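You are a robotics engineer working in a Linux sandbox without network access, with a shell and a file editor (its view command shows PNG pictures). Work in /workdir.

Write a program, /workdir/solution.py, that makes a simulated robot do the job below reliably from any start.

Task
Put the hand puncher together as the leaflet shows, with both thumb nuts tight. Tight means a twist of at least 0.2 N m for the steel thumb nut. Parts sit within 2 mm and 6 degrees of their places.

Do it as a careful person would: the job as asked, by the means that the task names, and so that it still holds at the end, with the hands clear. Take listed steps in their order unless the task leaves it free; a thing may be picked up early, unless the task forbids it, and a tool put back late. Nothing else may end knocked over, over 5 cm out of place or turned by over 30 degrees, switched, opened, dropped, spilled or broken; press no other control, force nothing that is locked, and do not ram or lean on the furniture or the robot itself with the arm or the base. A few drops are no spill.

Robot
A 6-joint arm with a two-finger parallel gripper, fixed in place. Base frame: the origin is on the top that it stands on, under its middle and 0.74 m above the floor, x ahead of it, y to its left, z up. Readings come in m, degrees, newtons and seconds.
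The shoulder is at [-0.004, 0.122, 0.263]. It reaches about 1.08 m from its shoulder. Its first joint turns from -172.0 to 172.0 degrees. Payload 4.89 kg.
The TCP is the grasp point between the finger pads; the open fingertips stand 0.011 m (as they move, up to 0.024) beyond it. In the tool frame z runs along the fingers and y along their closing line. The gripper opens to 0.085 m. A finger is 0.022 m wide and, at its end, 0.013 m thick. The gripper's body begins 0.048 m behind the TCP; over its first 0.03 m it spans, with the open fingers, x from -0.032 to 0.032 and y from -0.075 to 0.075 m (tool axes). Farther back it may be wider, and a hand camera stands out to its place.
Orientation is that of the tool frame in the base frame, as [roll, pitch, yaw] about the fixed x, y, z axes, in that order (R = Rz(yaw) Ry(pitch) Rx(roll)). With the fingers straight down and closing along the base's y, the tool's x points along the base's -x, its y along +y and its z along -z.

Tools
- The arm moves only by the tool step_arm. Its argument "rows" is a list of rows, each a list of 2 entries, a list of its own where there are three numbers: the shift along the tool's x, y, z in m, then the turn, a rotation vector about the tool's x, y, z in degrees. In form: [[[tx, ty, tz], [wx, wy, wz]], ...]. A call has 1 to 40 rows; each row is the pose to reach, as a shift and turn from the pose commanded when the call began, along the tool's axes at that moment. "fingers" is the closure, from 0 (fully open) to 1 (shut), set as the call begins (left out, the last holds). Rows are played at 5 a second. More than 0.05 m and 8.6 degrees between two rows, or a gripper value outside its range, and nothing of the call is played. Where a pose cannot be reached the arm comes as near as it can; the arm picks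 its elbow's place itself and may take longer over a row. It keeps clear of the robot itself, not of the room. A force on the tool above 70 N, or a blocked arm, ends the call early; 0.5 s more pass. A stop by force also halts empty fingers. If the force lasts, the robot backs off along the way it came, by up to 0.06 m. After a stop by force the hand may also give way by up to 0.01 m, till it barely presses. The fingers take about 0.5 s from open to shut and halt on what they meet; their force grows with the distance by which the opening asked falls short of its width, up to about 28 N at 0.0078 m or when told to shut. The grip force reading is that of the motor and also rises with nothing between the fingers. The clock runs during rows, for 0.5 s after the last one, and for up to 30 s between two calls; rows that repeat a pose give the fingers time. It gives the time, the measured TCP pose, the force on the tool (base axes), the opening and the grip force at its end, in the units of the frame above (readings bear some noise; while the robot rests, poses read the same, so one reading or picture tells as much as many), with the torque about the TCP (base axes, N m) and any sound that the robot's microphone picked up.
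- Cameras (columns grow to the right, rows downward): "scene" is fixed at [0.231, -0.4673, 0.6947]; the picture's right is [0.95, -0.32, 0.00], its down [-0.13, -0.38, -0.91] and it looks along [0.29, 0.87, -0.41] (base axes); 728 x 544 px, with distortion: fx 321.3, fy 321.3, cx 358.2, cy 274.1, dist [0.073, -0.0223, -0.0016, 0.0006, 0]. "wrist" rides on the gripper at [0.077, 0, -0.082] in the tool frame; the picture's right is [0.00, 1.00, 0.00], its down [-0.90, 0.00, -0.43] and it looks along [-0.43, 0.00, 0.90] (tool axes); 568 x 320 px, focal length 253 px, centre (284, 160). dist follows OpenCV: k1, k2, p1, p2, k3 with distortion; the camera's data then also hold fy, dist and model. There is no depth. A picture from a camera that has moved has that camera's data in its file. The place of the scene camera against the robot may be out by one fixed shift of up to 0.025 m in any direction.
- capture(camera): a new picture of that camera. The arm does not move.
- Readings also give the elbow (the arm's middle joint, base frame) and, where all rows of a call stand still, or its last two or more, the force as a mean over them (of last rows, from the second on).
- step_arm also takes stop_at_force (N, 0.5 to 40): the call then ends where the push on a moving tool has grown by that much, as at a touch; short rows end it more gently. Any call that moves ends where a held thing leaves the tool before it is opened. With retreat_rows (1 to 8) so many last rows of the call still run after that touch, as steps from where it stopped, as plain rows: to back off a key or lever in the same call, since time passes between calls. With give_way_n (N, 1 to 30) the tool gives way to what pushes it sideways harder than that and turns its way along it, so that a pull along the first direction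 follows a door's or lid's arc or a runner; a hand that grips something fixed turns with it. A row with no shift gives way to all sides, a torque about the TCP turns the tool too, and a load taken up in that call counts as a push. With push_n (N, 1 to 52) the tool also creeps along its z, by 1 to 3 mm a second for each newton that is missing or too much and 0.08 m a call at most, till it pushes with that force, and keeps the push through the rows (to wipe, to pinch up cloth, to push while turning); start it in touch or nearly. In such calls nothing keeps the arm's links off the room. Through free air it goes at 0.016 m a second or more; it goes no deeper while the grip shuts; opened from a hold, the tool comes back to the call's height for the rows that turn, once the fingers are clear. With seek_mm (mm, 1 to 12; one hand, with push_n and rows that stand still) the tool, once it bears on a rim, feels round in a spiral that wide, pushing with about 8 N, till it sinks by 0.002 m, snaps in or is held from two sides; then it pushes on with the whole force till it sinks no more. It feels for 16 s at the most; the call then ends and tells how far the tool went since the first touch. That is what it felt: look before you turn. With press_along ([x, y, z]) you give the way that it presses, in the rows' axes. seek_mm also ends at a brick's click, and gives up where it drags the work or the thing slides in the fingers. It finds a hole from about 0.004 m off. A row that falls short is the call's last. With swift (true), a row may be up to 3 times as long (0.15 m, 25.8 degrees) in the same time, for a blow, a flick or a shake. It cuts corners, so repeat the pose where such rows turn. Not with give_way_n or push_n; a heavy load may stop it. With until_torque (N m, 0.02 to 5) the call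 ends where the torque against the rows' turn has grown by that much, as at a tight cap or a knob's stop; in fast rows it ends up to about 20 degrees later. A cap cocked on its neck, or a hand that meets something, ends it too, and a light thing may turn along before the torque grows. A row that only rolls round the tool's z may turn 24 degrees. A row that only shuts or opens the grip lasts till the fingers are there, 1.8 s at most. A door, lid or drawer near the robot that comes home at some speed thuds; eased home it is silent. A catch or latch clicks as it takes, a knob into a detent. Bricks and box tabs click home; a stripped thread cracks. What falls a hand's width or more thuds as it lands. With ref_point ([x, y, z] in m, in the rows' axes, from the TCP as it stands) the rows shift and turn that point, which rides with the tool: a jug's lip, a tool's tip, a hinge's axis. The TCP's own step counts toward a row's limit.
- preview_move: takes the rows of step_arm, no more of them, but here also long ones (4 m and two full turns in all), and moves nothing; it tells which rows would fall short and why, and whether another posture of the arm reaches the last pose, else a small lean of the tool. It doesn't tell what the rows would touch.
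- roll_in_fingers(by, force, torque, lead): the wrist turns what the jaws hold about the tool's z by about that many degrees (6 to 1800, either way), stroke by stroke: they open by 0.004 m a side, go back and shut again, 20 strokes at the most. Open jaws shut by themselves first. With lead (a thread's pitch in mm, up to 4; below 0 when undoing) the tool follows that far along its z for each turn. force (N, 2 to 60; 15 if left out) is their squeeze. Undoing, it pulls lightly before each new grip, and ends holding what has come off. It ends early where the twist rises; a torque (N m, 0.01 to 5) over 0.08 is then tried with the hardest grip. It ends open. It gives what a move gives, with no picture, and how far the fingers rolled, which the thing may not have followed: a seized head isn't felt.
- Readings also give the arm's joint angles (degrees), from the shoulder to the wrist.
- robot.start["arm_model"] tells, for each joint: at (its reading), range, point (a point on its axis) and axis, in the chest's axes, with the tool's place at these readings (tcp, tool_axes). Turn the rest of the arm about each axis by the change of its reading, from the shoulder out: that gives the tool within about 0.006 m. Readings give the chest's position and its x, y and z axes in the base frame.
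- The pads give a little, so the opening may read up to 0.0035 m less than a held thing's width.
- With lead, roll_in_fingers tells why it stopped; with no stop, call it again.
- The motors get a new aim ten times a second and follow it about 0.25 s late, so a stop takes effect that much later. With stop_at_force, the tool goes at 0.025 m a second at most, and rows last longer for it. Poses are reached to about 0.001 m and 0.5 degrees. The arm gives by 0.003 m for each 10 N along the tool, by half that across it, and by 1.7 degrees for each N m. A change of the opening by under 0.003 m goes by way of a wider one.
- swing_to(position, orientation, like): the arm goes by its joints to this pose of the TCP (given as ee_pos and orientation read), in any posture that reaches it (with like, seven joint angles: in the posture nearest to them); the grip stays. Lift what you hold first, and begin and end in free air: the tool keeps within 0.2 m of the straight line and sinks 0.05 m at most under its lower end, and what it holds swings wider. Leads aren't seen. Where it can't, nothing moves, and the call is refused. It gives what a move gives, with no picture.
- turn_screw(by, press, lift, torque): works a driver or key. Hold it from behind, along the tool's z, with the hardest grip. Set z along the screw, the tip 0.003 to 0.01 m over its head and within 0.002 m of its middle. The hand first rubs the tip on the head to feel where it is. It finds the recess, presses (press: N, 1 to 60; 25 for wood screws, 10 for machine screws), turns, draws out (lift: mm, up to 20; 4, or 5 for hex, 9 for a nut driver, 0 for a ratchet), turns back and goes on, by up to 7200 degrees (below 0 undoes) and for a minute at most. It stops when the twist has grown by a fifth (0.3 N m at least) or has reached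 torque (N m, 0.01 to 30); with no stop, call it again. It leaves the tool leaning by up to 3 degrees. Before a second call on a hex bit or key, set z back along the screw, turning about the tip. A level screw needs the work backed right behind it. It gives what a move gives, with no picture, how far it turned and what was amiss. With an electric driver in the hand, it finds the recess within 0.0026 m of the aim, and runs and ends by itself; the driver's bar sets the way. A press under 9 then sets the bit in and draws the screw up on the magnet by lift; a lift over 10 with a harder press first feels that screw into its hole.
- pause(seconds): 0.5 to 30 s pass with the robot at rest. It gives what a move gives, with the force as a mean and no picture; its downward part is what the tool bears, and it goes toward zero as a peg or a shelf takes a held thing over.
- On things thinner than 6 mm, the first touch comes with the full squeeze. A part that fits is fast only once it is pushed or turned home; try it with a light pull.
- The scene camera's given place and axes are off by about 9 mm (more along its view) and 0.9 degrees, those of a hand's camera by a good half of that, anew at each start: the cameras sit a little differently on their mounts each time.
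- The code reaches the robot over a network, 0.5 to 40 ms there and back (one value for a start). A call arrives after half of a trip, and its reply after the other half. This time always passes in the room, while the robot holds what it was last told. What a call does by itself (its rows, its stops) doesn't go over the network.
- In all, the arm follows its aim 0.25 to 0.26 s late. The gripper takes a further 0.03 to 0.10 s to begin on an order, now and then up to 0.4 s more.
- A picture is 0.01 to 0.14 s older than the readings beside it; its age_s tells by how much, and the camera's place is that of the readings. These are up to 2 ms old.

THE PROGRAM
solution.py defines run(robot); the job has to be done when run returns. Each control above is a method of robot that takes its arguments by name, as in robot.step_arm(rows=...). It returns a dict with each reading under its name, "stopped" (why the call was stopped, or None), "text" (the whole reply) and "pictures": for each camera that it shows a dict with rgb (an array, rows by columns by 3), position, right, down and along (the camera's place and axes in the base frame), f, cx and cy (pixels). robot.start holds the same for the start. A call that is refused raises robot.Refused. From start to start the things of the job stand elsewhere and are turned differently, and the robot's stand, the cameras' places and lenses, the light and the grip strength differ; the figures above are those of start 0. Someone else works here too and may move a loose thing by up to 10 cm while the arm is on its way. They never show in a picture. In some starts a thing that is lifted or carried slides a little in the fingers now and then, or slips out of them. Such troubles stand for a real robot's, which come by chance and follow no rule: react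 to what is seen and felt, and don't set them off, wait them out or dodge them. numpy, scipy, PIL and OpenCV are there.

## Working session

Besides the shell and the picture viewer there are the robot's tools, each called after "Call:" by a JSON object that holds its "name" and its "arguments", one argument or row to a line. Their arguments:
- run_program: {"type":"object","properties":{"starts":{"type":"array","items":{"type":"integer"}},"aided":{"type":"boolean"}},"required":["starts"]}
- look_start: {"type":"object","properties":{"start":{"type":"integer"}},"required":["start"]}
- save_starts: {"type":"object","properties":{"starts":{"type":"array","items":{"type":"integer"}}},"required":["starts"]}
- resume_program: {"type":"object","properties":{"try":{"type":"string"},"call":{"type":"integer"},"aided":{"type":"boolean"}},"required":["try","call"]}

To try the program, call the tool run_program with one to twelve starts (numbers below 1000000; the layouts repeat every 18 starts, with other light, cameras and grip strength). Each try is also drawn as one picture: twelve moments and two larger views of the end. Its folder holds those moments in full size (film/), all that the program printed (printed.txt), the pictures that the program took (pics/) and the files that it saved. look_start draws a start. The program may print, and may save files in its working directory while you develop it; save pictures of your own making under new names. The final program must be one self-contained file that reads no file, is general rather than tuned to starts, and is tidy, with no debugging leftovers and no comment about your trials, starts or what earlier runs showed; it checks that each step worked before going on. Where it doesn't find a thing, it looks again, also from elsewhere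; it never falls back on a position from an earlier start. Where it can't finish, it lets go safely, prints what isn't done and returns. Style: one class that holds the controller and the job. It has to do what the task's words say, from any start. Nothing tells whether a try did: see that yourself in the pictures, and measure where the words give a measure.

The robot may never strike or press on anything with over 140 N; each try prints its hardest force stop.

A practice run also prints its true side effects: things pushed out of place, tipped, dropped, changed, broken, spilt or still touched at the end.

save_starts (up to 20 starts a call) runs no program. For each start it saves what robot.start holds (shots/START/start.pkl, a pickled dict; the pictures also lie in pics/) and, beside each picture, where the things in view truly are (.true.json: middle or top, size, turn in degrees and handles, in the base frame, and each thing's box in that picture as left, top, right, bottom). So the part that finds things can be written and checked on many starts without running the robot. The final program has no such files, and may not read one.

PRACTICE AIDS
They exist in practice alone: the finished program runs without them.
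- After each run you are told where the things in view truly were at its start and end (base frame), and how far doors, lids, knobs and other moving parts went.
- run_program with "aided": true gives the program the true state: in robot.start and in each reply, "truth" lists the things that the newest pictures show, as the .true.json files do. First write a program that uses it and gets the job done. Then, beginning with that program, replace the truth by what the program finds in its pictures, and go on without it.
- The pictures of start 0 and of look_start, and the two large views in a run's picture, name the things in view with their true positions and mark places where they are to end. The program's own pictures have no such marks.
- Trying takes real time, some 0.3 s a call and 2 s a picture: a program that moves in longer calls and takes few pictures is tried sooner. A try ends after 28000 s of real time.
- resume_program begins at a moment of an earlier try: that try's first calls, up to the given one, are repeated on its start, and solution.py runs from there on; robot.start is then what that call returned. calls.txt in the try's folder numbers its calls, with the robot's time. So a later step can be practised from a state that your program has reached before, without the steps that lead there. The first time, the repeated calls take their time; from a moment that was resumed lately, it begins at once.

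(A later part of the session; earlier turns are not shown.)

View /workdir/dev/a.png

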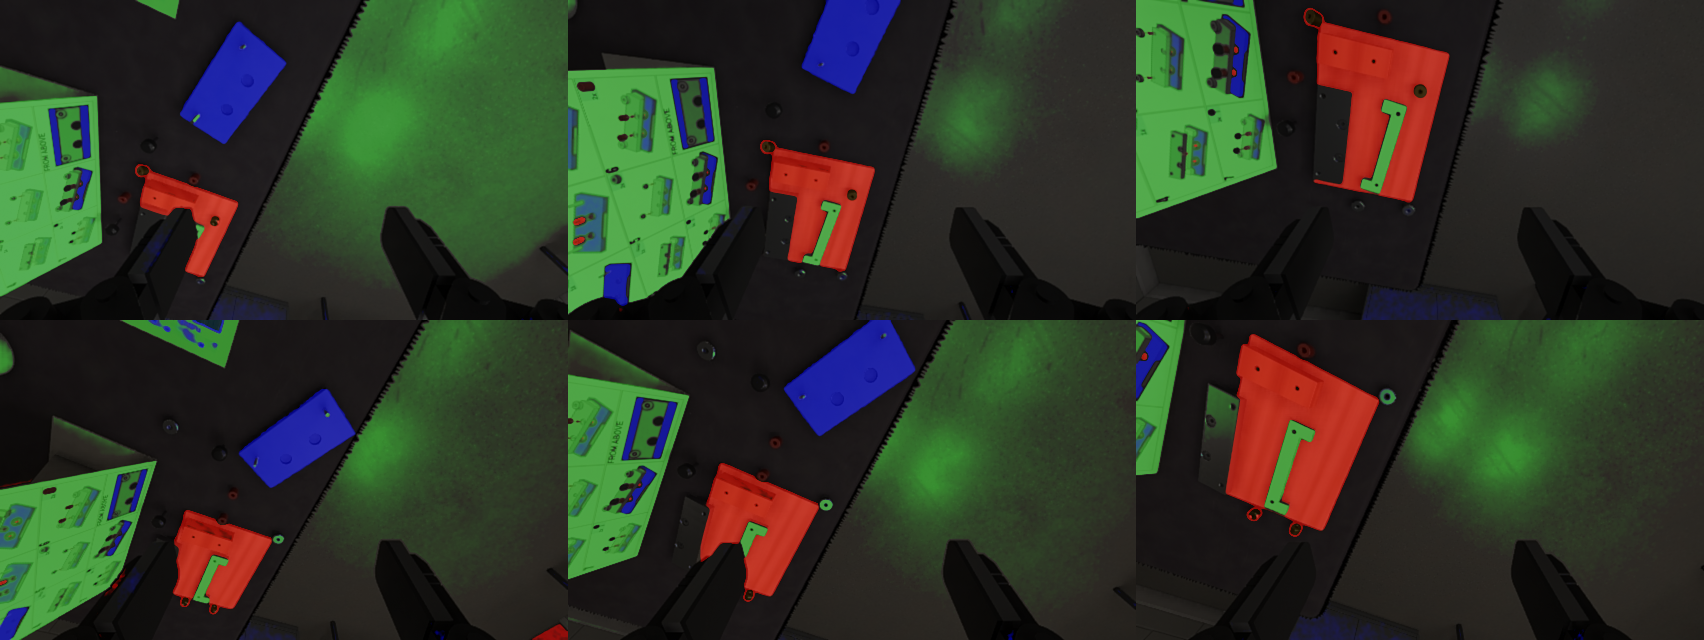

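```bash
cd /workdir/runs && sed -n '/^def run/,$p' 005_start17/solution.py | cut -c1-220; cut -c1-110 005_start17/printed.txt | head -70
```

```text
def run(robot):
    a=Arm(robot)
    def go(tag,p,R=None,**k):
        p=np.array(p,float); R=a.R if R is None else R; a.go(p,R,**k)
        print(tag,a.last['time_s'],((a.p-p)*1000).round(1),Rot.from_matrix(a.R@R.T).as_rotvec(degrees=True).round(2),a.last['ft_force'],a.last['wrist_torque'],a.last['opening'],a.last['grip_force'])
    t0=time.time()
    go('far',[0.75,0.1,0.15],tool(0))
    for d in ([1,0,0],[1,0,0],[-1,0,0],[-1,0,0],[.3,0,0],[.3,0,0],[0,.5,0],[0,.5,0],[0,-.5,0],[0,-3,0],[0,0,-1],[0,0,-10],[0,0,-10],[0,0,-10],[0,0,10]):
        go(str(d),a.p+np.array(d)/1000)
    for t in ([0.6,0.1,0.12],[0.8,0.0,0.15],[0.6,0.1,0.12]):
        go('long',t,tool(0)); go(' fix',t,tool(0)); go(' fix',t,tool(0)); go(' down',a.p+[0,0,-0.02],step=0.01); go(' down',a.p+[0,0,-0.01],stop_at_force=5)
    go('over',[0.93,0.039,0.1],tool(0),fingers=0.1); go('over',[0.93,0.039,0.06],tool(0)); go('tare',a.p,hold=3)
    go('touch',[0.93,0.039,0.0],stop_at_force=5); print(a.p)
    go('up',a.p+[0,0,0.009]); print(a.p);a.snap('barA')
    go('grip',a.p,fingers=1.0,hold=3);a.snap('barB')
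    go('lift',a.p+[0,0,0.04],step=0.01); go('weigh',a.p,hold=4); a.snap('barC')
    go('down',a.p+[0,0,-0.05],stop_at_force=5); print(a.p)
    go('open',a.p,fingers=0.1,hold=3); go('up',a.p+[0,0,0.1])
    go('mv',[0.68,0.1,0.12],tool(0))
    for f in (0.1,0.4,0.7,0.95):
        a.go([0.68,0.1,0.035],tool(0),fingers=f,hold=2); go('tip %g'%f,[0.68,0.1,0.0],stop_at_force=3); print(a.p); go('rest',a.p,hold=3);print(a.p)
        a.go([0.68,0.1,0.035])
    print(time.time()-t0)
far 3.4 [0.8 0.9 0.6] [-0.1 -0.   0.3] [0.6, 0.0, -0.7] [0.02, 0.02, 0.0] 0.0852 0.0
[1, 0, 0] 4.9 [ 0.1  0.1 -0.3] [-0.1 -0.   0. ] [0.7, -0.1, -0.5] [-0.03, -0.02, -0.01] 0.0852 0.1
[1, 0, 0] 5.6 [ 0.6 -0.5  0.2] [ 0.1  0.  -0. ] [0.2, 0.0, -0.7] [0.0, 0.04, -0.01] 0.0852 0.0
[-1, 0, 0] 6.4 [-0.1 -0.4 -0.2] [0. 0. 0.] [-0.4, -0.1, 0.4] [0.03, 0.0, -0.01] 0.0852 0.1
[-1, 0, 0] 7.1 [-0.5  0.3  0.1] [0. 0. 0.] [-0.5, 0.8, 0.1] [0.01, 0.0, 0.0] 0.0852 0.0
[0.3, 0, 0] 7.8 [-0.3  0.   0. ] [0. 0. 0.] [-0.4, -0.2, 0.1] [0.02, -0.01, -0.01] 0.0852 0.1
[0.3, 0, 0] 8.5 [ 0.2 -0.7 -0.1] [0. 0. 0.] [-0.7, -0.6, -0.8] [0.03, -0.02, 0.04] 0.0852 0.0
[0, 0.5, 0] 9.3 [-0.4  0.3  0.2] [0. 0. 0.] [0.8, 0.6, -0.4] [-0.01, -0.01, -0.02] 0.0852 0.1
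[0, 0.5, 0] 10.0 [-0.5  0.2 -1.1] [0. 0. 0.] [-0.1, -0.3, -0.7] [0.02, 0.0, 0.0] 0.0852 0.1
[0, -0.5, 0] 10.7 [ 0.2  0.3 -0.7] [0. 0. 0.] [-1.7, 0.1, -0.1] [0.03, 0.03, -0.02] 0.0852 0.1
[0, -3, 0] 11.4 [-1.1 -0.6  0.1] [0. 0. 0.] [-0.6, -0.4, 0.0] [-0.03, -0.03, 0.0] 0.0852 0.0
[0, 0, -1] 12.1 [0. 0. 1.] [0. 0. 0.] [0.3, -0.7, -0.4] [0.01, -0.01, 0.06] 0.0852 0.1
[0, 0, -10] 12.9 [ 0.2 -0.2 -1.5] [-0.   0.1  0. ] [0.4, 0.3, -0.3] [0.02, -0.02, 0.03] 0.0852 0.1
[0, 0, -10] 13.6 [0.3 0.1 1.1] [ 0.  -0.1 -0. ] [0.3, 0.4, -0.3] [-0.01, 0.0, 0.02] 0.0852 0.1
[0, 0, -10] 14.3 [ 0.9  0.3 -0.8] [-0.   0.1  0. ] [0.2, -0.7, -0.4] [-0.03, 0.02, 0.03] 0.0852 0.1
[0, 0, 10] 15.0 [0.8 0.5 0.4] [ 0.  -0.1 -0. ] [0.6, 0.0, 0.0] [-0.01, 0.01, -0.03] 0.0852 0.0
long 16.4 [-1.3 -1.9 -2. ] [-0.  -0.3 -0.2] [0.0, 0.6, 0.0] [0.02, -0.04, -0.01] 0.0852 0.1
 fix 17.1 [0.4 0.3 1.1] [ 0.4  0.2 -0.2] [0.2, 0.2, 0.8] [-0.02, -0.04, -0.01] 0.0852 0.0
 fix 17.8 [ 0.2  0.3 -0.1] [-0.1 -0.1  0.3] [0.3, -0.1, -0.1] [0.04, 0.0, 0.02] 0.0852 0.0
 down 18.9 [-1.6  1.1  2.3] [-0.   0.1 -0. ] [0.1, 0.7, 0.2] [0.0, 0.0, -0.02] 0.0852 0.0
 down 19.8 [0.6 0.2 0.4] [0. 0. 0.] [0.1, 0.5, -0.3] [0.04, 0.03, 0.02] 0.0852 0.1
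long 21.6 [-2.5 -0.9 -1. ] [ 0.   0.5 -0.2] [0.3, 0.1, -0.2] [0.06, 0.0, -0.04] 0.0852 0.1
 fix 22.3 [ 0.4  0.2 -0.1] [-0.2 -0.3 -0.2] [0.1, 0.3, 1.1] [0.01, 0.0, 0.0] 0.0852 0.1
 fix 23.0 [ 1.   0.4 -0.2] [-0.2 -0.3  0.3] [-0.2, 0.5, -0.3] [0.02, 0.0, 0.02] 0.0852 0.0
 down 23.9 [1.8 0.  0.2] [0.4 0.3 0. ] [0.2, 0.6, -0.2] [-0.05, -0.02, 0.01] 0.0852 0.0
 down 24.9 [ 0.4 -0.1 -0.4] [0. 0. 0.] [0.6, 0.5, 0.5] [0.0, 0.01, -0.03] 0.0852 0.1
long 26.6 [-2.4  1.7 -0.6] [-0.2 -0.5 -0.3] [0.3, 0.8, 0.1] [-0.02, 0.03, -0.04] 0.0852 0.1
 fix 27.3 [ 0.  -0.4  1.1] [0.1 0.3 0.2] [-0.3, 1.2, -0.3] [0.01, -0.02, 0.03] 0.0852 0.1
 fix 28.0 [-0.1 -0.4  0. ] [0.1 0.3 0.2] [-0.6, 0.9, -0.4] [0.0, 0.01, 0.03] 0.0852 0.1
 down 29.2 [ 1.3 -0.2  0.9] [0. 0. 0.] [-0.5, -0.4, -0.5] [0.0, 0.02, 0.02] 0.0852 0.1
 down 30.1 [ 0.1 -0.5 -0.7] [0. 0. 0.] [-0.7, 0.5, 0.2] [0.01, -0.01, -0.01] 0.0852 0.0
over 32.2 [ 0.6 -0.3  2.2] [-0.2  0.2 -0.3] [-0.2, 0.0, 0.4] [0.01, 0.01, 0.0] 0.0771 0.1
over 32.9 [ 0.7 -1.   0.1] [ 0.1 -0.5  0.2] [0.3, -0.5, 0.4] [0.01, 0.0, 0.02] 0.0771 0.0
tare 34.2 [-0.3 -0.1 -0.3] [0. 0. 0.] [-0.1, -0.2, 0.5] [0.0, 0.0, 0.0] 0.0771 0.0
STOP stopped in row 2: the force on the tool changed by as much as was asked; the commanded pose now lies on t
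touch 36.7 [-0.9  1.6 22.7] [0.1 0.  0. ] [-0.3, -1.5, 1.9] [0.06, 0.02, -0.01] 0.0771 0.3
[0.9291 0.0406 0.0227]
up 37.4 [ 0.4 -0.6 -1.1] [-0.1 -0.  -0. ] [0.2, 0.5, -0.2] [0.01, -0.03, 0.0] 0.0771 0.1
[0.9295 0.04   0.0306]
grip 39.0 [0.3 0.  0.5] [-0.1 -0.  -0. ] [0.1, 0.4, -1.1] [-0.08, -0.17, 0.01] 0.0583 38.5
lift 40.3 [-1.1 -0.1 -0.4] [-0.   0.1  0. ] [-0.3, -0.9, -4.9] [-0.01, 0.01, 0.0] 0.0583 38.8
weigh 41.8 [ 0.   0.  -0.1] [ 0.  -0.1 -0. ] [0.5, -0.3, -3.7] [0.0, 0.02, 0.0] 0.0583 37.9
STOP stopped in row 2: the force on the tool changed by as much as was asked; the commanded pose now lies on t
down 44.3 [-0.8  0.  10.2] [0. 0. 0.] [0.1, -0.4, -3.6] [-0.01, -0.05, 0.02] 0.0583 38.5
[0.9279 0.0399 0.0308]
open 45.9 [ 0.2  0.  -0.1] [0. 0. 0.] [0.4, 0.4, -0.3] [0.02, -0.01, 0.01] 0.077 0.0
up 47.0 [-1.9  0.  -1.1] [ 0.  -0.1  0. ] [-0.6, -0.2, -0.6] [0.02, 0.0, 0.03] 0.077 0.1
mv 48.7 [ 0.9  1.3 -0.7] [-0.  -0.2 -0.3] [0.5, 0.2, -0.1] [0.03, -0.02, 0.03] 0.077 0.0
STOP stopped in row 1: the force on the tool changed by as much as was asked; the commanded pose now lies on t
tip 0.1 51.9 [ 0.5  0.3 14.1] [-0.1 -0.   0. ] [-0.5, 0.2, 0.6] [-0.09, -0.01, -0.02] 0.077 0.1
[0.6805 0.1003 0.0141]
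rest 53.2 [0.  0.  0.1] [ 0.1  0.  -0. ] [0.5, 0.7, -0.3] [-0.03, -0.01, -0.02] 0.077 0.0
[0.6805 0.1003 0.0142]
STOP stopped in row 1: the force on the tool changed by as much as was asked; the commanded pose now lies on t
tip 0.4 56.5 [ 0.6 -0.1 20.8] [0.2 0.  0.1] [-0.8, 0.0, 2.4] [0.05, -0.02, 0.02] 0.0513 0.0
[0.6806 0.0999 0.0208]
rest 57.9 [0. 0. 0.] [ 0.  -0.1  0. ] [-1.3, -0.4, 1.2] [0.01, 0.03, -0.02] 0.0513 0.0
[0.6806 0.0999 0.0208]
STOP stopped in row 1: the force on the tool changed by as much as was asked; the commanded pose now lies on t
tip 0.7 61.0 [ 0.2 -0.1 23.9] [ 0.   0.1 -0. ] [-0.5, 0.2, 0.8] [0.0, -0.03, -0.01] 0.0251 0.0
[0.6802 0.0999 0.0239]
rest 62.3 [0. 0. 0.] [ 0.1 -0.1 -0. ] [-1.1, -0.3, 3.5] [0.04, 0.02, 0.02] 0.0251 0.1
[0.6802 0.0999 0.0239]
STOP stopped in row 1: the force on the tool changed by as much as was asked; the commanded pose now lies on t
tip 0.95 65.5 [ 0.4  0.5 24.1] [0. 0. 0.] [0.5, -0.7, 0.3] [0.05, 0.0, 0.02] 0.0046 0.1
[0.6804 0.1005 0.0241]
rest 66.9 [0. 0. 0.] [0. 0. 0.] [-0.3, 0.3, 0.7] [-0.01, 0.01, 0.02] 0.0046 0.0
[0.6804 0.1005 0.0241]
79.03243947029114
```

```bash
cd /workdir; ls; wc -l src/*.py dev/*.py; cat src/10_geometry.py
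```

```text
dev
pics
runs
shots
solution.py
src
start0
   223 src/10_geometry.py
   129 src/20_arm.py
   117 src/30_vision.py
   239 src/35_finding.py
   165 src/40_planning.py
    91 src/50_job.py
   964 dev/all.py
    32 dev/base.py
    76 dev/exp1.py
    45 dev/kin.py
    32 dev/lib.py
    60 dev/meas.py
    27 dev/t1.py
    49 dev/t2.py
    33 dev/t3.py
    10 dev/t4.py
    18 dev/t5.py
    22 dev/t6.py
    33 dev/t7.py
    26 dev/t8.py
     6 dev/trace.py
    12 dev/util.py
     4 dev/v1.py
    10 dev/v2.py
     9 dev/v3.py
    15 dev/v4.py
     8 dev/v5.py
  2455 total
"""Assembles the hand puncher: dies, stop strip, guide bar, thumb nuts, springs, pins.

Everything is found with the wrist camera, by colour first and then by fitting edge models
of the parts to its pictures. Grasps and paths are checked against those models.
Lengths are in metres and angles in degrees, unless a name or comment says otherwise.
"""
from functools import lru_cache
from types import SimpleNamespace as Record

import cv2
import numpy as np
from scipy import ndimage
from scipy.spatial import ConvexHull
from scipy.spatial.transform import Rotation

MM = 0.001
UP = np.array([0.0, 0.0, 1.0])
FLAT = np.array([1.0, 1.0, 0.0])


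# ---------------------------------------------------------------- geometry

def norm(v):
    return np.sqrt(np.square(v).sum(-1))


def unit(v):
    v = np.asarray(v, float)
    return v / np.maximum(norm(v), 1e-12)[..., None]


def turn(axis, degrees):
    return Rotation.from_rotvec(unit(axis) * degrees, degrees=True).as_matrix()


def turn_vector(R):
    return Rotation.from_matrix(R).as_rotvec(degrees=True)


def angle(a, b):
    return np.degrees(np.arccos(np.clip(unit(a) @ unit(b), -1, 1)))


def heading(v):
    return np.degrees(np.arctan2(v[1], v[0]))


def along(degrees):
    return np.array([np.cos(np.radians(degrees)), np.sin(np.radians(degrees)), 0.0])


def tip_over(a, b):
    """The shortest rotation that takes direction a to direction b."""
    axis = np.cross(a, b)
    return turn(axis if norm(axis) > 1e-9 else np.cross(a, [0.6, 0.8, 0.1]), angle(a, b))


def grid(*axes):
    return np.stack(np.meshgrid(*axes, indexing="ij"), -1).reshape(-1, len(axes))


def spread(low, high, step):
    return np.linspace(low, high, int(np.ceil((high - low) / step - 1e-9)) + 1)


def circle(x, y, z, radius, count):
    t = (np.arange(count) + 0.5) * 2 * np.pi / count
    out = np.column_stack([np.cos(t), np.sin(t), 0 * t])
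    return np.array([x, y, z]) + radius * out, np.cross(UP, out)


def segment(a, b, step):
    a, b = np.array(a, float), np.array(b, float)
    count = max(2, int(round(norm(b - a) / step)))
    t = (np.arange(count)[:, None] + 0.5) / count
    return a + (b - a) * t, np.tile(unit(b - a), (count, 1))


def rectangle(x0, x1, y0, y1):
    return [(x0, y0), (x1, y0), (x1, y1), (x0, y1)]


def raised(corners, z):
    return [(x, y, z) for x, y in corners]


def box_corners(box):
    return grid(box[0:2], box[2:4], box[4:6])


def box_skin(box, step):
    points = grid(*(spread(box[k], box[k + 1], step) for k in (0, 2, 4)))
    return points[(np.isclose(points, box[0::2]) | np.isclose(points, box[1::2])).any(1)]


def drum_rims(drum):
    x, y, radius, *ends = drum
    return np.vstack([circle(x, y, z, radius, 16)[0] for z in ends])


# ---------------------------------------------------------------- models of the things

def shape(colour, boxes=(), drums=(), wedges=(), outlines=(), holes=(), step=8):
    """A model from sizes in mm; its origin is the middle of its underside.

    boxes: (x0, x1, y0, y1, z0, z1); drums: (x, y, radius, z0, z1); holes: (x, y, z, radius);
    wedges and outlines are lists of corners.
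    """
    edges = [segment(a, b, step) for corners in outlines for a, b in zip(corners, corners[1:] + corners[:1])]
    edges += [circle(x, y, z, r, 12 if r < 6 else 20) for x, y, z, r in holes]
    edges += [circle(x, y, z, r, 8 if r < 5 else 24) for x, y, r, *ends in drums for z in ends]
    boxes, drums = np.reshape(boxes, (-1, 6)) * MM, np.reshape(drums, (-1, 5)) * MM
    solids = [box_corners(box) for box in boxes] + [np.array(wedge) * MM for wedge in wedges]
    rims = [drum_rims(drum) for drum in drums]
    skin = np.vstack(solids + rims + [box_skin(box, step * MM) for box in boxes])
    return Record(colour=colour, drums=drums, skin=skin, round=not solids,
                  hulls=[np.linspace(solid[:, None], solid, 9).reshape(-1, 3) for solid in solids] + rims,
                  faces=[np.unique(ConvexHull(solid).equations.round(7), axis=0) for solid in solids],
                  points=np.vstack([e[0] for e in edges]) * MM, tangents=np.vstack([e[1] for e in edges]),
                  middle=(skin.min(0) + skin.max(0)) / 2, size=np.ptp(skin, axis=0))


STRIP_OUTLINE = [(-95, 20.6), (-95, -20.6), (-73, -20.6), (-73, -1.5), (73, -1.5), (73, -20.6), (95, -20.6), (95, 20.6)]
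LEAFLET_FACE = [(-210, -96, 1), (210, -96, 1), (210, 57, 265), (-210, 57, 265)]
SHAPES = {
    "base": shape("blue", boxes=[(-100, 100, -50, 50, 0, 17.6)], drums=[(x, 22, 3.8, 17.6, 53.5) for x in (-78, 78)],
                  outlines=[raised(rectangle(-99.9, 99.9, -49.9, 49.9), 17.2)],
                  holes=[(x, -15, 17.2, 11.4) for x in (-34, 34)]),
    "strip": shape("white", boxes=[(-95, 95, -1.5, 20.6, 0, 13), (-95, -73, -20.6, 20.6, 0, 13), (73, 95, -20.6, 20.6, 0, 13)],
                   outlines=[raised(STRIP_OUTLINE, z) for z in (0, 13)],
                   holes=[(x, 9.5, 13, 4.2) for x in (-78, 78)], step=6),
    "bar": shape("steel", boxes=[(-95, 95, -29.1, 29.1, 0, 14)],
                 outlines=[raised(rectangle(-95, 95, -29.1, 29.1), z) for z in (0, 14)],
                 holes=[(x, 18.4, 14, 4.2) for x in (-78, 78)] + [(x, -18.6, 14, 9.9) for x in (-34, 34)], step=7),
    "die": shape("brass", drums=[(0, 0, 10.85, 0.8, 16.2)], holes=[(0, 0, z, 3.9) for z in (0, 17)]),
    "nut": shape("steel", drums=[(0, 0, 13.05, 0.3, 14.7)], holes=[(0, 0, z, 4.4) for z in (0, 15)]),
    "spring": shape("red", drums=[(0, 0, 9.25, 0.6, 19.4)], holes=[(0, 0, z, 3.6) for z in (0, 20)]),
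    "pin": shape("black", drums=[(0, 0, 13.6, 31.5, 44), (0, 0, 8.8, 44, 48.6), (0, 0, 2.85, 0, 31.5)]),
    "board": shape("wood", boxes=[(-150, 150, -105, 105, 0, 9), (93, 137, -15, 95, 9, 41)],
                   outlines=[raised(rectangle(-150, 150, -105, 105), 8.8), raised(rectangle(93, 137, -15, 95), 41)],
                   holes=[(115, y, 41, 3.7) for y in (10, 70)], step=10),
    "leaflet": shape("white", wedges=[LEAFLET_FACE + [(-210, 97, 0), (210, 97, 0)]], outlines=[LEAFLET_FACE], step=20),
}


def body(kind, R, p):
    return Record(kind=kind, shape=SHAPES[kind], R=np.array(R, float), p=np.array(p, float))


def centred(kind, R, centre):
    return body(kind, R, centre - R @ SHAPES[kind].middle)


def carried(thing, p, R):
    """A thing given in a frame, as it stands when that frame is at p with the axes R."""
    return body(thing.kind, R @ thing.R, p + R @ thing.p)


def relative(thing, p, R):
    return body(thing.kind, R.T @ thing.R, (thing.p - p) @ R)


def centre(thing):
    return thing.p + thing.R @ thing.shape.middle


def skin(thing):
    return thing.shape.skin @ thing.R.T + thing.p


def tilt(thing):
    return angle(thing.R[:, 2], UP)


def distance(points, thing):
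    """How far the points lie outside a thing; never more than in truth."""
    local = (points - thing.p) @ thing.R
    gaps = [(local @ faces[:, :3].T + faces[:, 3]).max(-1) for faces in thing.shape.faces]
    for x, y, radius, z0, z1 in thing.shape.drums:
        height = local[..., 2]
        gaps.append(np.maximum(norm(local[..., :2] - [x, y]) - radius, np.maximum(z0 - height, height - z1)))
    return np.min(gaps, axis=0)


def ground(point, things):
    """The height of the highest surface over a point of the table."""
    column = point * FLAT + np.arange(0, 80, 0.5)[:, None] * MM * UP
    return max([0.0] + [column[distance(column, thing) < 0.2 * MM, 2].max(initial=0) for thing in things])


def edges(thing, eye):
    """Points and tangents of the edges of a thing, with its round sides as seen from the eye."""
    points, tangents = [thing.shape.points], [thing.shape.tangents]
    local = (eye - thing.p) @ thing.R
    for x, y, radius, z0, z1 in thing.shape.drums:
        to_eye = (local - [x, y, 0]) * FLAT
        if norm(to_eye) > 1.5 * radius and z1 - z0 > 8 * MM:
            ahead, out = radius / norm(to_eye), unit(to_eye)
            for side in (-1, 1):
                foot = [x, y, 0] + radius * (ahead * out + side * np.sqrt(1 - ahead ** 2) * np.array([-out[1], out[0], 0]))
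                line = segment(foot + z0 * UP, foot + z1 * UP, 3 * MM)
                points.append(line[0])
                tangents.append(line[1])
    return np.vstack(points) @ thing.R.T + thing.p, np.vstack(tangents) @ thing.R.T


def hidden(points, eye, things, shrink=0.25 * MM):
    """Which points have one of the things between them and the eye."""
    out = np.zeros(len(points), bool)
    for thing in things:
        start = (points - thing.p) @ thing.R
        ray = (eye - thing.p) @ thing.R - start + 1e-12
        for faces in thing.shape.faces:
            rate = ray @ faces[:, :3].T
            t = -(start @ faces[:, :3].T + faces[:, 3] + shrink) / rate
            out |= np.where(rate < 0, t, 0).max(1) < np.where(rate > 0, t, 1).min(1)
        for x, y, radius, z0, z1 in thing.shape.drums:
            offset = start[:, :2] - [x, y]
            t0, t1 = (z0 + shrink - start[:, 2]) / ray[:, 2], (z1 - shrink - start[:, 2]) / ray[:, 2]
            low, high = np.maximum(np.minimum(t0, t1), 0), np.minimum(np.maximum(t0, t1), 1)
            nearest = np.clip(-(offset * ray[:, :2]).sum(1) / (ray[:, :2] ** 2).sum(1), low, high)
            out |= (low < high) & (norm(offset + nearest[:, None] * ray[:, :2]) < radius - shrink)
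    return out
```

```bash
cd /workdir; cat src/20_arm.py src/30_vision.py
```

```text
# ---------------------------------------------------------------- arm and hand

SHOULDER = np.array([0.06, 0.0, 0.263])
UPPER_ARM, FOREARM, SIDE_STEP, WRIST_STEP, HAND_LENGTH = 0.425, 0.392, 0.134, 0.1, 0.242
SHORTEST_SPAN, LONGEST_SPAN = 0.13, 0.813
ROLL_LIMIT = 171
FULL_OPENING = 0.0855
PAD_HALF_WIDTH = 0.011
CAMERA_PLACE = np.array([0.077, 0.0, -0.082])
HAND_BOXES = np.array([(-38, 38, -42, 42, -150, -60), (64, 98, -17, 17, -110, -78), (-58, -30, -20, 20, -122, -78)]) * MM


def tool_axes(facing, lean=0.0):
    """Fingers down, the camera looking toward `facing`; a positive lean swings the fingers that way."""
    return turn(UP, facing) @ turn([0, 1, 0], 180 - lean)


def wrist_frame(p, z):
    wrist = p - HAND_LENGTH * z
    reach = (wrist - SHOULDER) * FLAT
    left = along(90 + heading(reach) - np.degrees(np.arcsin(min(SIDE_STEP / norm(reach), 1))))
    return wrist, left, unit(np.cross(z, left))


def posture(p, R):
    """Where the arm's joints lie for a tool pose, the angle of the last one, and whether the arm can do it."""
    wrist, left, link = wrist_frame(p, R[:, 2])
    knuckle = wrist - WRIST_STEP * link - SIDE_STEP * left
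    span = norm(knuckle - SHOULDER)
    way = (knuckle - SHOULDER) / span
    part = min((UPPER_ARM ** 2 - FOREARM ** 2 + span ** 2) / (2 * span), UPPER_ARM)
    elbow = SHOULDER + part * way + np.sqrt(UPPER_ARM ** 2 - part ** 2) * np.cross(way, left)
    roll = np.degrees(np.arctan2(link @ R[:, 1], -link @ R[:, 0]))
    return Record(joints=[wrist, wrist - WRIST_STEP * link, knuckle, elbow], roll=roll, span=span,
                  possible=SHORTEST_SPAN < span < LONGEST_SPAN and abs(roll) < ROLL_LIMIT)


def comfortable(pose):
    """Whether a pose leaves the arm room for small corrections and a lift."""
    arm = posture(*pose)
    return SHORTEST_SPAN + 0.02 < arm.span < LONGEST_SPAN - 0.013 and abs(arm.roll) < ROLL_LIMIT - 5


def rolled(p, z, roll):
    """The tool's axes at p, given its z and the angle of the last joint."""
    x = turn(z, roll) @ -wrist_frame(p, z)[2]
    return np.column_stack([x, np.cross(z, x), z])


def between(start, end, step=0.04):
    """Poses along a straight line, eased at both ends; the last joint never passes its stop."""
    (p0, R0), (p1, R1) = start, end
    roll0, roll1 = posture(*start).roll, posture(*end).roll
    count = int(np.ceil(max(norm(p1 - p0) / step, norm(turn_vector(R0.T @ R1)) / 7, abs(roll1 - roll0) / 9, 1)))
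    while True:
        shares = np.cumsum([1, 2] + [3] * (count - 1) + [2, 1]) / (3 * count + 3)
        poses = [start]
        for t in shares:
            p = p0 + t * (p1 - p0)
            poses.append((p, rolled(p, unit(R0[:, 2] + t * (R1 - R0)[:, 2]), roll0 + t * (roll1 - roll0))))
        if all(norm(turn_vector(a[1].T @ b[1])) < 7.8 for a, b in zip(poses, poses[1:])):
            return poses[1:]
        count += 1 + count // 8


def finger_depth(opening):
    """How far the fingertips stand beyond the TCP."""
    return 0.0243 - 0.055 * (1 - np.sqrt(1 - ((opening / 2 - 0.005) / 0.05715) ** 2))


def finger_boxes(opening):
    """The pads, the links and the knuckles of both fingers as boxes in the tool frame."""
    y, z = opening / 2, finger_depth(opening)
    one = np.array([(-0.011, 0.011, y, y + 0.013, z - 0.040, z),
                    (-0.014, 0.014, y + 0.005, y + 0.031, z - 0.062, z - 0.036),
                    (-0.020, 0.020, y + 0.001, y + 0.020, z - 0.062, z - 0.040),
                    (-0.020, 0.020, 0.0, max(y + 0.033, 0.066), -0.105, z - 0.060)])
    return np.stack([one, one[:, [0, 1, 3, 2, 4, 5]] * [1, 1, -1, -1, 1, 1]], 1).reshape(-1, 6)


@lru_cache(maxsize=None)
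def hand_points(opening_mm):
    """Points all over the hand in the tool frame, and the room that each of them needs."""
    boxes = finger_boxes(opening_mm * MM)
    groups = [(boxes[:2], 5, 0), (boxes[2:6], 11, 2), (boxes[6:], 16, 4), (HAND_BOXES, 18, 5)]
    skins = [(box_skin(box, step * MM), room * MM) for group, step, room in groups for box in group]
    return np.vstack([s for s, _ in skins]), np.concatenate([np.full(len(s), room) for s, room in skins])


def clearance(pose, opening, things, held=None):
    """The least gap from hand, arm and held part to the table and the things; -1 if out of reach."""
    p, R = pose
    arm = posture(p, R)
    if not arm.possible:
        return -1.0
    points, room = hand_points(round(opening / MM))
    if held:
        points, room = np.vstack([points, skin(held)]), np.r_[room, np.zeros(len(held.shape.skin))]
    flange = np.linspace(p - 0.15 * R[:, 2], arm.joints[0], 3)
    links = np.vstack([np.linspace(a, b, 7) for a, b in zip(arm.joints, arm.joints[1:])])
    points = np.vstack([points @ R.T + p, flange, links])
    room = np.r_[room, np.full(len(flange), 0.05), np.full(len(links), 0.07)]
    least = (points[:, 2] - room).min()
    for thing in things:
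        near = norm(points - centre(thing)) - room < norm(thing.shape.size) / 2 + least
        if near.any():
            least = min(least, (distance(points[near], thing) - room[near]).min())
    return least


def shifted(pose, shift):
    return pose[0] + shift, pose[1]


def route(start, end, opening, things, held):
    """The lowest clear way up, across and down, as a list of legs; None if there is none."""
    for lift in (0, 0.015, 0.03, 0.05, 0.075, 0.1, 0.15, 0.2, 0.28):
        top = max(start[0][2], end[0][2]) + lift
        first, last = (shifted(pose, (top - pose[0][2]) * UP) for pose in (start, end))
        for a, b in ([(start, end)] if lift == 0 else []) + [(first, last)]:
            across = between(a, b, 0.015)[1:]
            if any(clearance(pose, opening, things, held) < 0.012 for pose in across[::-1]):
                continue
            ends = [pose for low, high in ((start, a), (end, b)) for pose in between(low, high, 0.01)[2:]]
            if all(clearance(pose, opening, things) > 0 for pose in ends):
                return [(a, 0.02), (b, 0.03 if held else 0.04), (end, 0.02)]
    return None

# ---------------------------------------------------------------- pictures

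def prepare(shot, opening, tool_p, tool_R):
    """A wrist picture with its colour logarithms, edge tensor and the pixels that the fingers leave free."""
    logs = np.log(cv2.GaussianBlur(shot["rgb"].astype(np.float32), (0, 0), 0.6) + 20)
    gx, gy = (cv2.Scharr(logs, -1, *order, scale=1 / 32) for order in ((1, 0), (0, 1)))
    axes = Rotation.from_matrix(np.column_stack([shot["right"], shot["down"], shot["along"]])).as_matrix()
    return Record(rgb=shot["rgb"], tensor=np.dstack([(gx * gx).sum(2), (gx * gy).sum(2), (gy * gy).sum(2)]),
                  given_p=np.array(shot["position"], float), given_R=axes, f=shot["f"],
                  middle=np.array([shot["cx"], shot["cy"]]) - 0.5, opening=opening, tool_p=tool_p, tool_R=tool_R)


def mount(view, error, margin=4):
    """Corrects the camera's place by its mounting error (shift, turn) and masks the fingers."""
    view.p = view.given_p + view.given_R @ error[:3]
    view.R = view.given_R @ Rotation.from_rotvec(error[3:]).as_matrix()
    if margin:
        taken = np.zeros(view.rgb.shape[:2], np.uint8)
        for box in finger_boxes(view.opening):
            box[4] = max(box[4], -0.072)
            corners = project(view, box_corners(box) @ view.tool_R.T + view.tool_p)
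            cv2.fillConvexPoly(taken, cv2.convexHull(np.int32(np.round(corners))), 1)
        view.free = 1 - cv2.dilate(taken, np.ones((2 * margin + 1,) * 2, np.uint8))
        view.free[:2] = view.free[-2:] = view.free[:, :2] = view.free[:, -2:] = 0


def project(view, points):
    local = (points - view.p) @ view.R
    return local[..., :2] / np.maximum(local[..., 2:], 1e-3) * view.f + view.middle


def sample(image, pixels, how=cv2.INTER_LINEAR):
    pixels = np.asarray(pixels, np.float32)
    count = pixels.size // 2
    rows = np.zeros((count // 256 + 1, 256, 2), np.float32)
    rows.reshape(-1, 2)[:count] = pixels.reshape(-1, 2).clip(-1e4, 1e4)
    values = cv2.remap(image, rows, None, how).reshape(-1, *image.shape[2:])
    return values[:count].reshape(pixels.shape[:-1] + image.shape[2:])


def in_sight(view, points, things=()):
    free = sample(view.free, project(view, points), cv2.INTER_NEAREST) > 0
    return free & ~hidden(points, view.p, things)


def seen_edges(view, thing, others):
    """The visible edge points of a thing with their pixels and the edges' normals in the picture."""
    points, tangents = edges(thing, view.p)
    keep = in_sight(view, points, [thing]) & ~hidden(points, view.p, others, -0.5 * MM)
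    points, tangents = points[keep], tangents[keep]
    pixels = project(view, points)
    way = unit(project(view, points + 1e-4 * tangents) - pixels)
    return points, pixels, np.column_stack([-way[:, 1], way[:, 0]])


def contrast(view, pixels, normals, how=cv2.INTER_LINEAR):
    """The colour gradient along the normals, less the one across them."""
    J = sample(view.tensor, pixels, how)
    nx, ny = normals[..., 0], normals[..., 1]
    through = J[..., 0] * nx * nx + 2 * J[..., 1] * nx * ny + J[..., 2] * ny * ny
    return np.sqrt(np.maximum(3 * through - 2 * (J[..., 0] + J[..., 2]), 0))


def strength(contrasts):
    return contrasts ** 2 / (contrasts ** 2 + 0.04 ** 2)


def match_edges(view, thing, others, reach):
    """For each visible edge point: the picture's edge nearby, as an offset in pixels with a weight,
    and the pixels by which the point moves across the edge for each metre in space."""
    points, pixels, normals = seen_edges(view, thing, others)
    steps = spread(-2 * reach - 1, 2 * reach + 1, 0.5)
    profile = contrast(view, pixels[:, None] + normals[:, None] * steps[:, None], normals[:, None], cv2.INTER_CUBIC)
    before, here, after = profile[:, :-2], profile[:, 1:-1], profile[:, 2:]
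    worth = (here > before) * (here >= after) * np.sqrt(here) * strength(here) * np.exp(-0.5 * (steps[1:-1] / reach) ** 2)
    best = np.arange(len(points)), worth.argmax(1)
    before, here, after = before[best], here[best], after[best]
    shift = np.clip(0.5 * (after - before) / np.maximum(2 * here - before - after, 1e-9), -0.5, 0.5)
    offsets = steps[1:-1][best[1]] + shift * (steps[1] - steps[0])
    local = (points - view.p) @ view.R
    rates = np.column_stack([normals, -(normals * local[:, :2]).sum(1) / local[:, 2]]) * view.f / local[:, 2:]
    weights = (worth[best] > 0) * strength(here) / (1 + (2 * offsets / reach) ** 2)
    return points, offsets, weights, rates @ view.R.T


def moved(thing, shift, spin):
    return centred(thing.kind, Rotation.from_rotvec(spin).as_matrix() @ thing.R, centre(thing) + shift)


def stiffness(shift, spin, axes=np.eye(3)):
    """Weights that tie a fit to its first guess, from the doubts (mm, degrees) along the given axes."""
    out = np.zeros((6, 6))
    out[:3, :3] = axes @ np.diag((np.ones(3) * shift * MM) ** -2.0) @ axes.T
    out[3:, 3:] = axes @ np.diag(np.radians(np.ones(3) * spin) ** -2.0) @ axes.T
    return out


RESTING = stiffness([20, 20, 0.03], [0.03, 0.03, 20])
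LOOSE = stiffness(6, 10)


def fit(thing, views, others, ties, reaches=(4, 3, 2, 1.5, 1.2, 1, 1), guess=None):
    """Moves a model until its edges lie on those in the pictures."""
    guess = guess or thing
    for reach in reaches:
        normal = ties.copy()
        pull = ties @ np.r_[centre(guess) - centre(thing), np.radians(turn_vector(guess.R @ thing.R.T))]
        for view in views:
            points, offsets, weights, rates = match_edges(view, thing, others, reach)
            jacobian = np.hstack([rates, np.cross(points - centre(thing), rates)])
            normal += jacobian.T * weights @ jacobian
            pull += jacobian.T * weights @ offsets
        step = np.linalg.solve(normal, pull)
        thing = moved(thing, step[:3], step[3:])
    return thing
```

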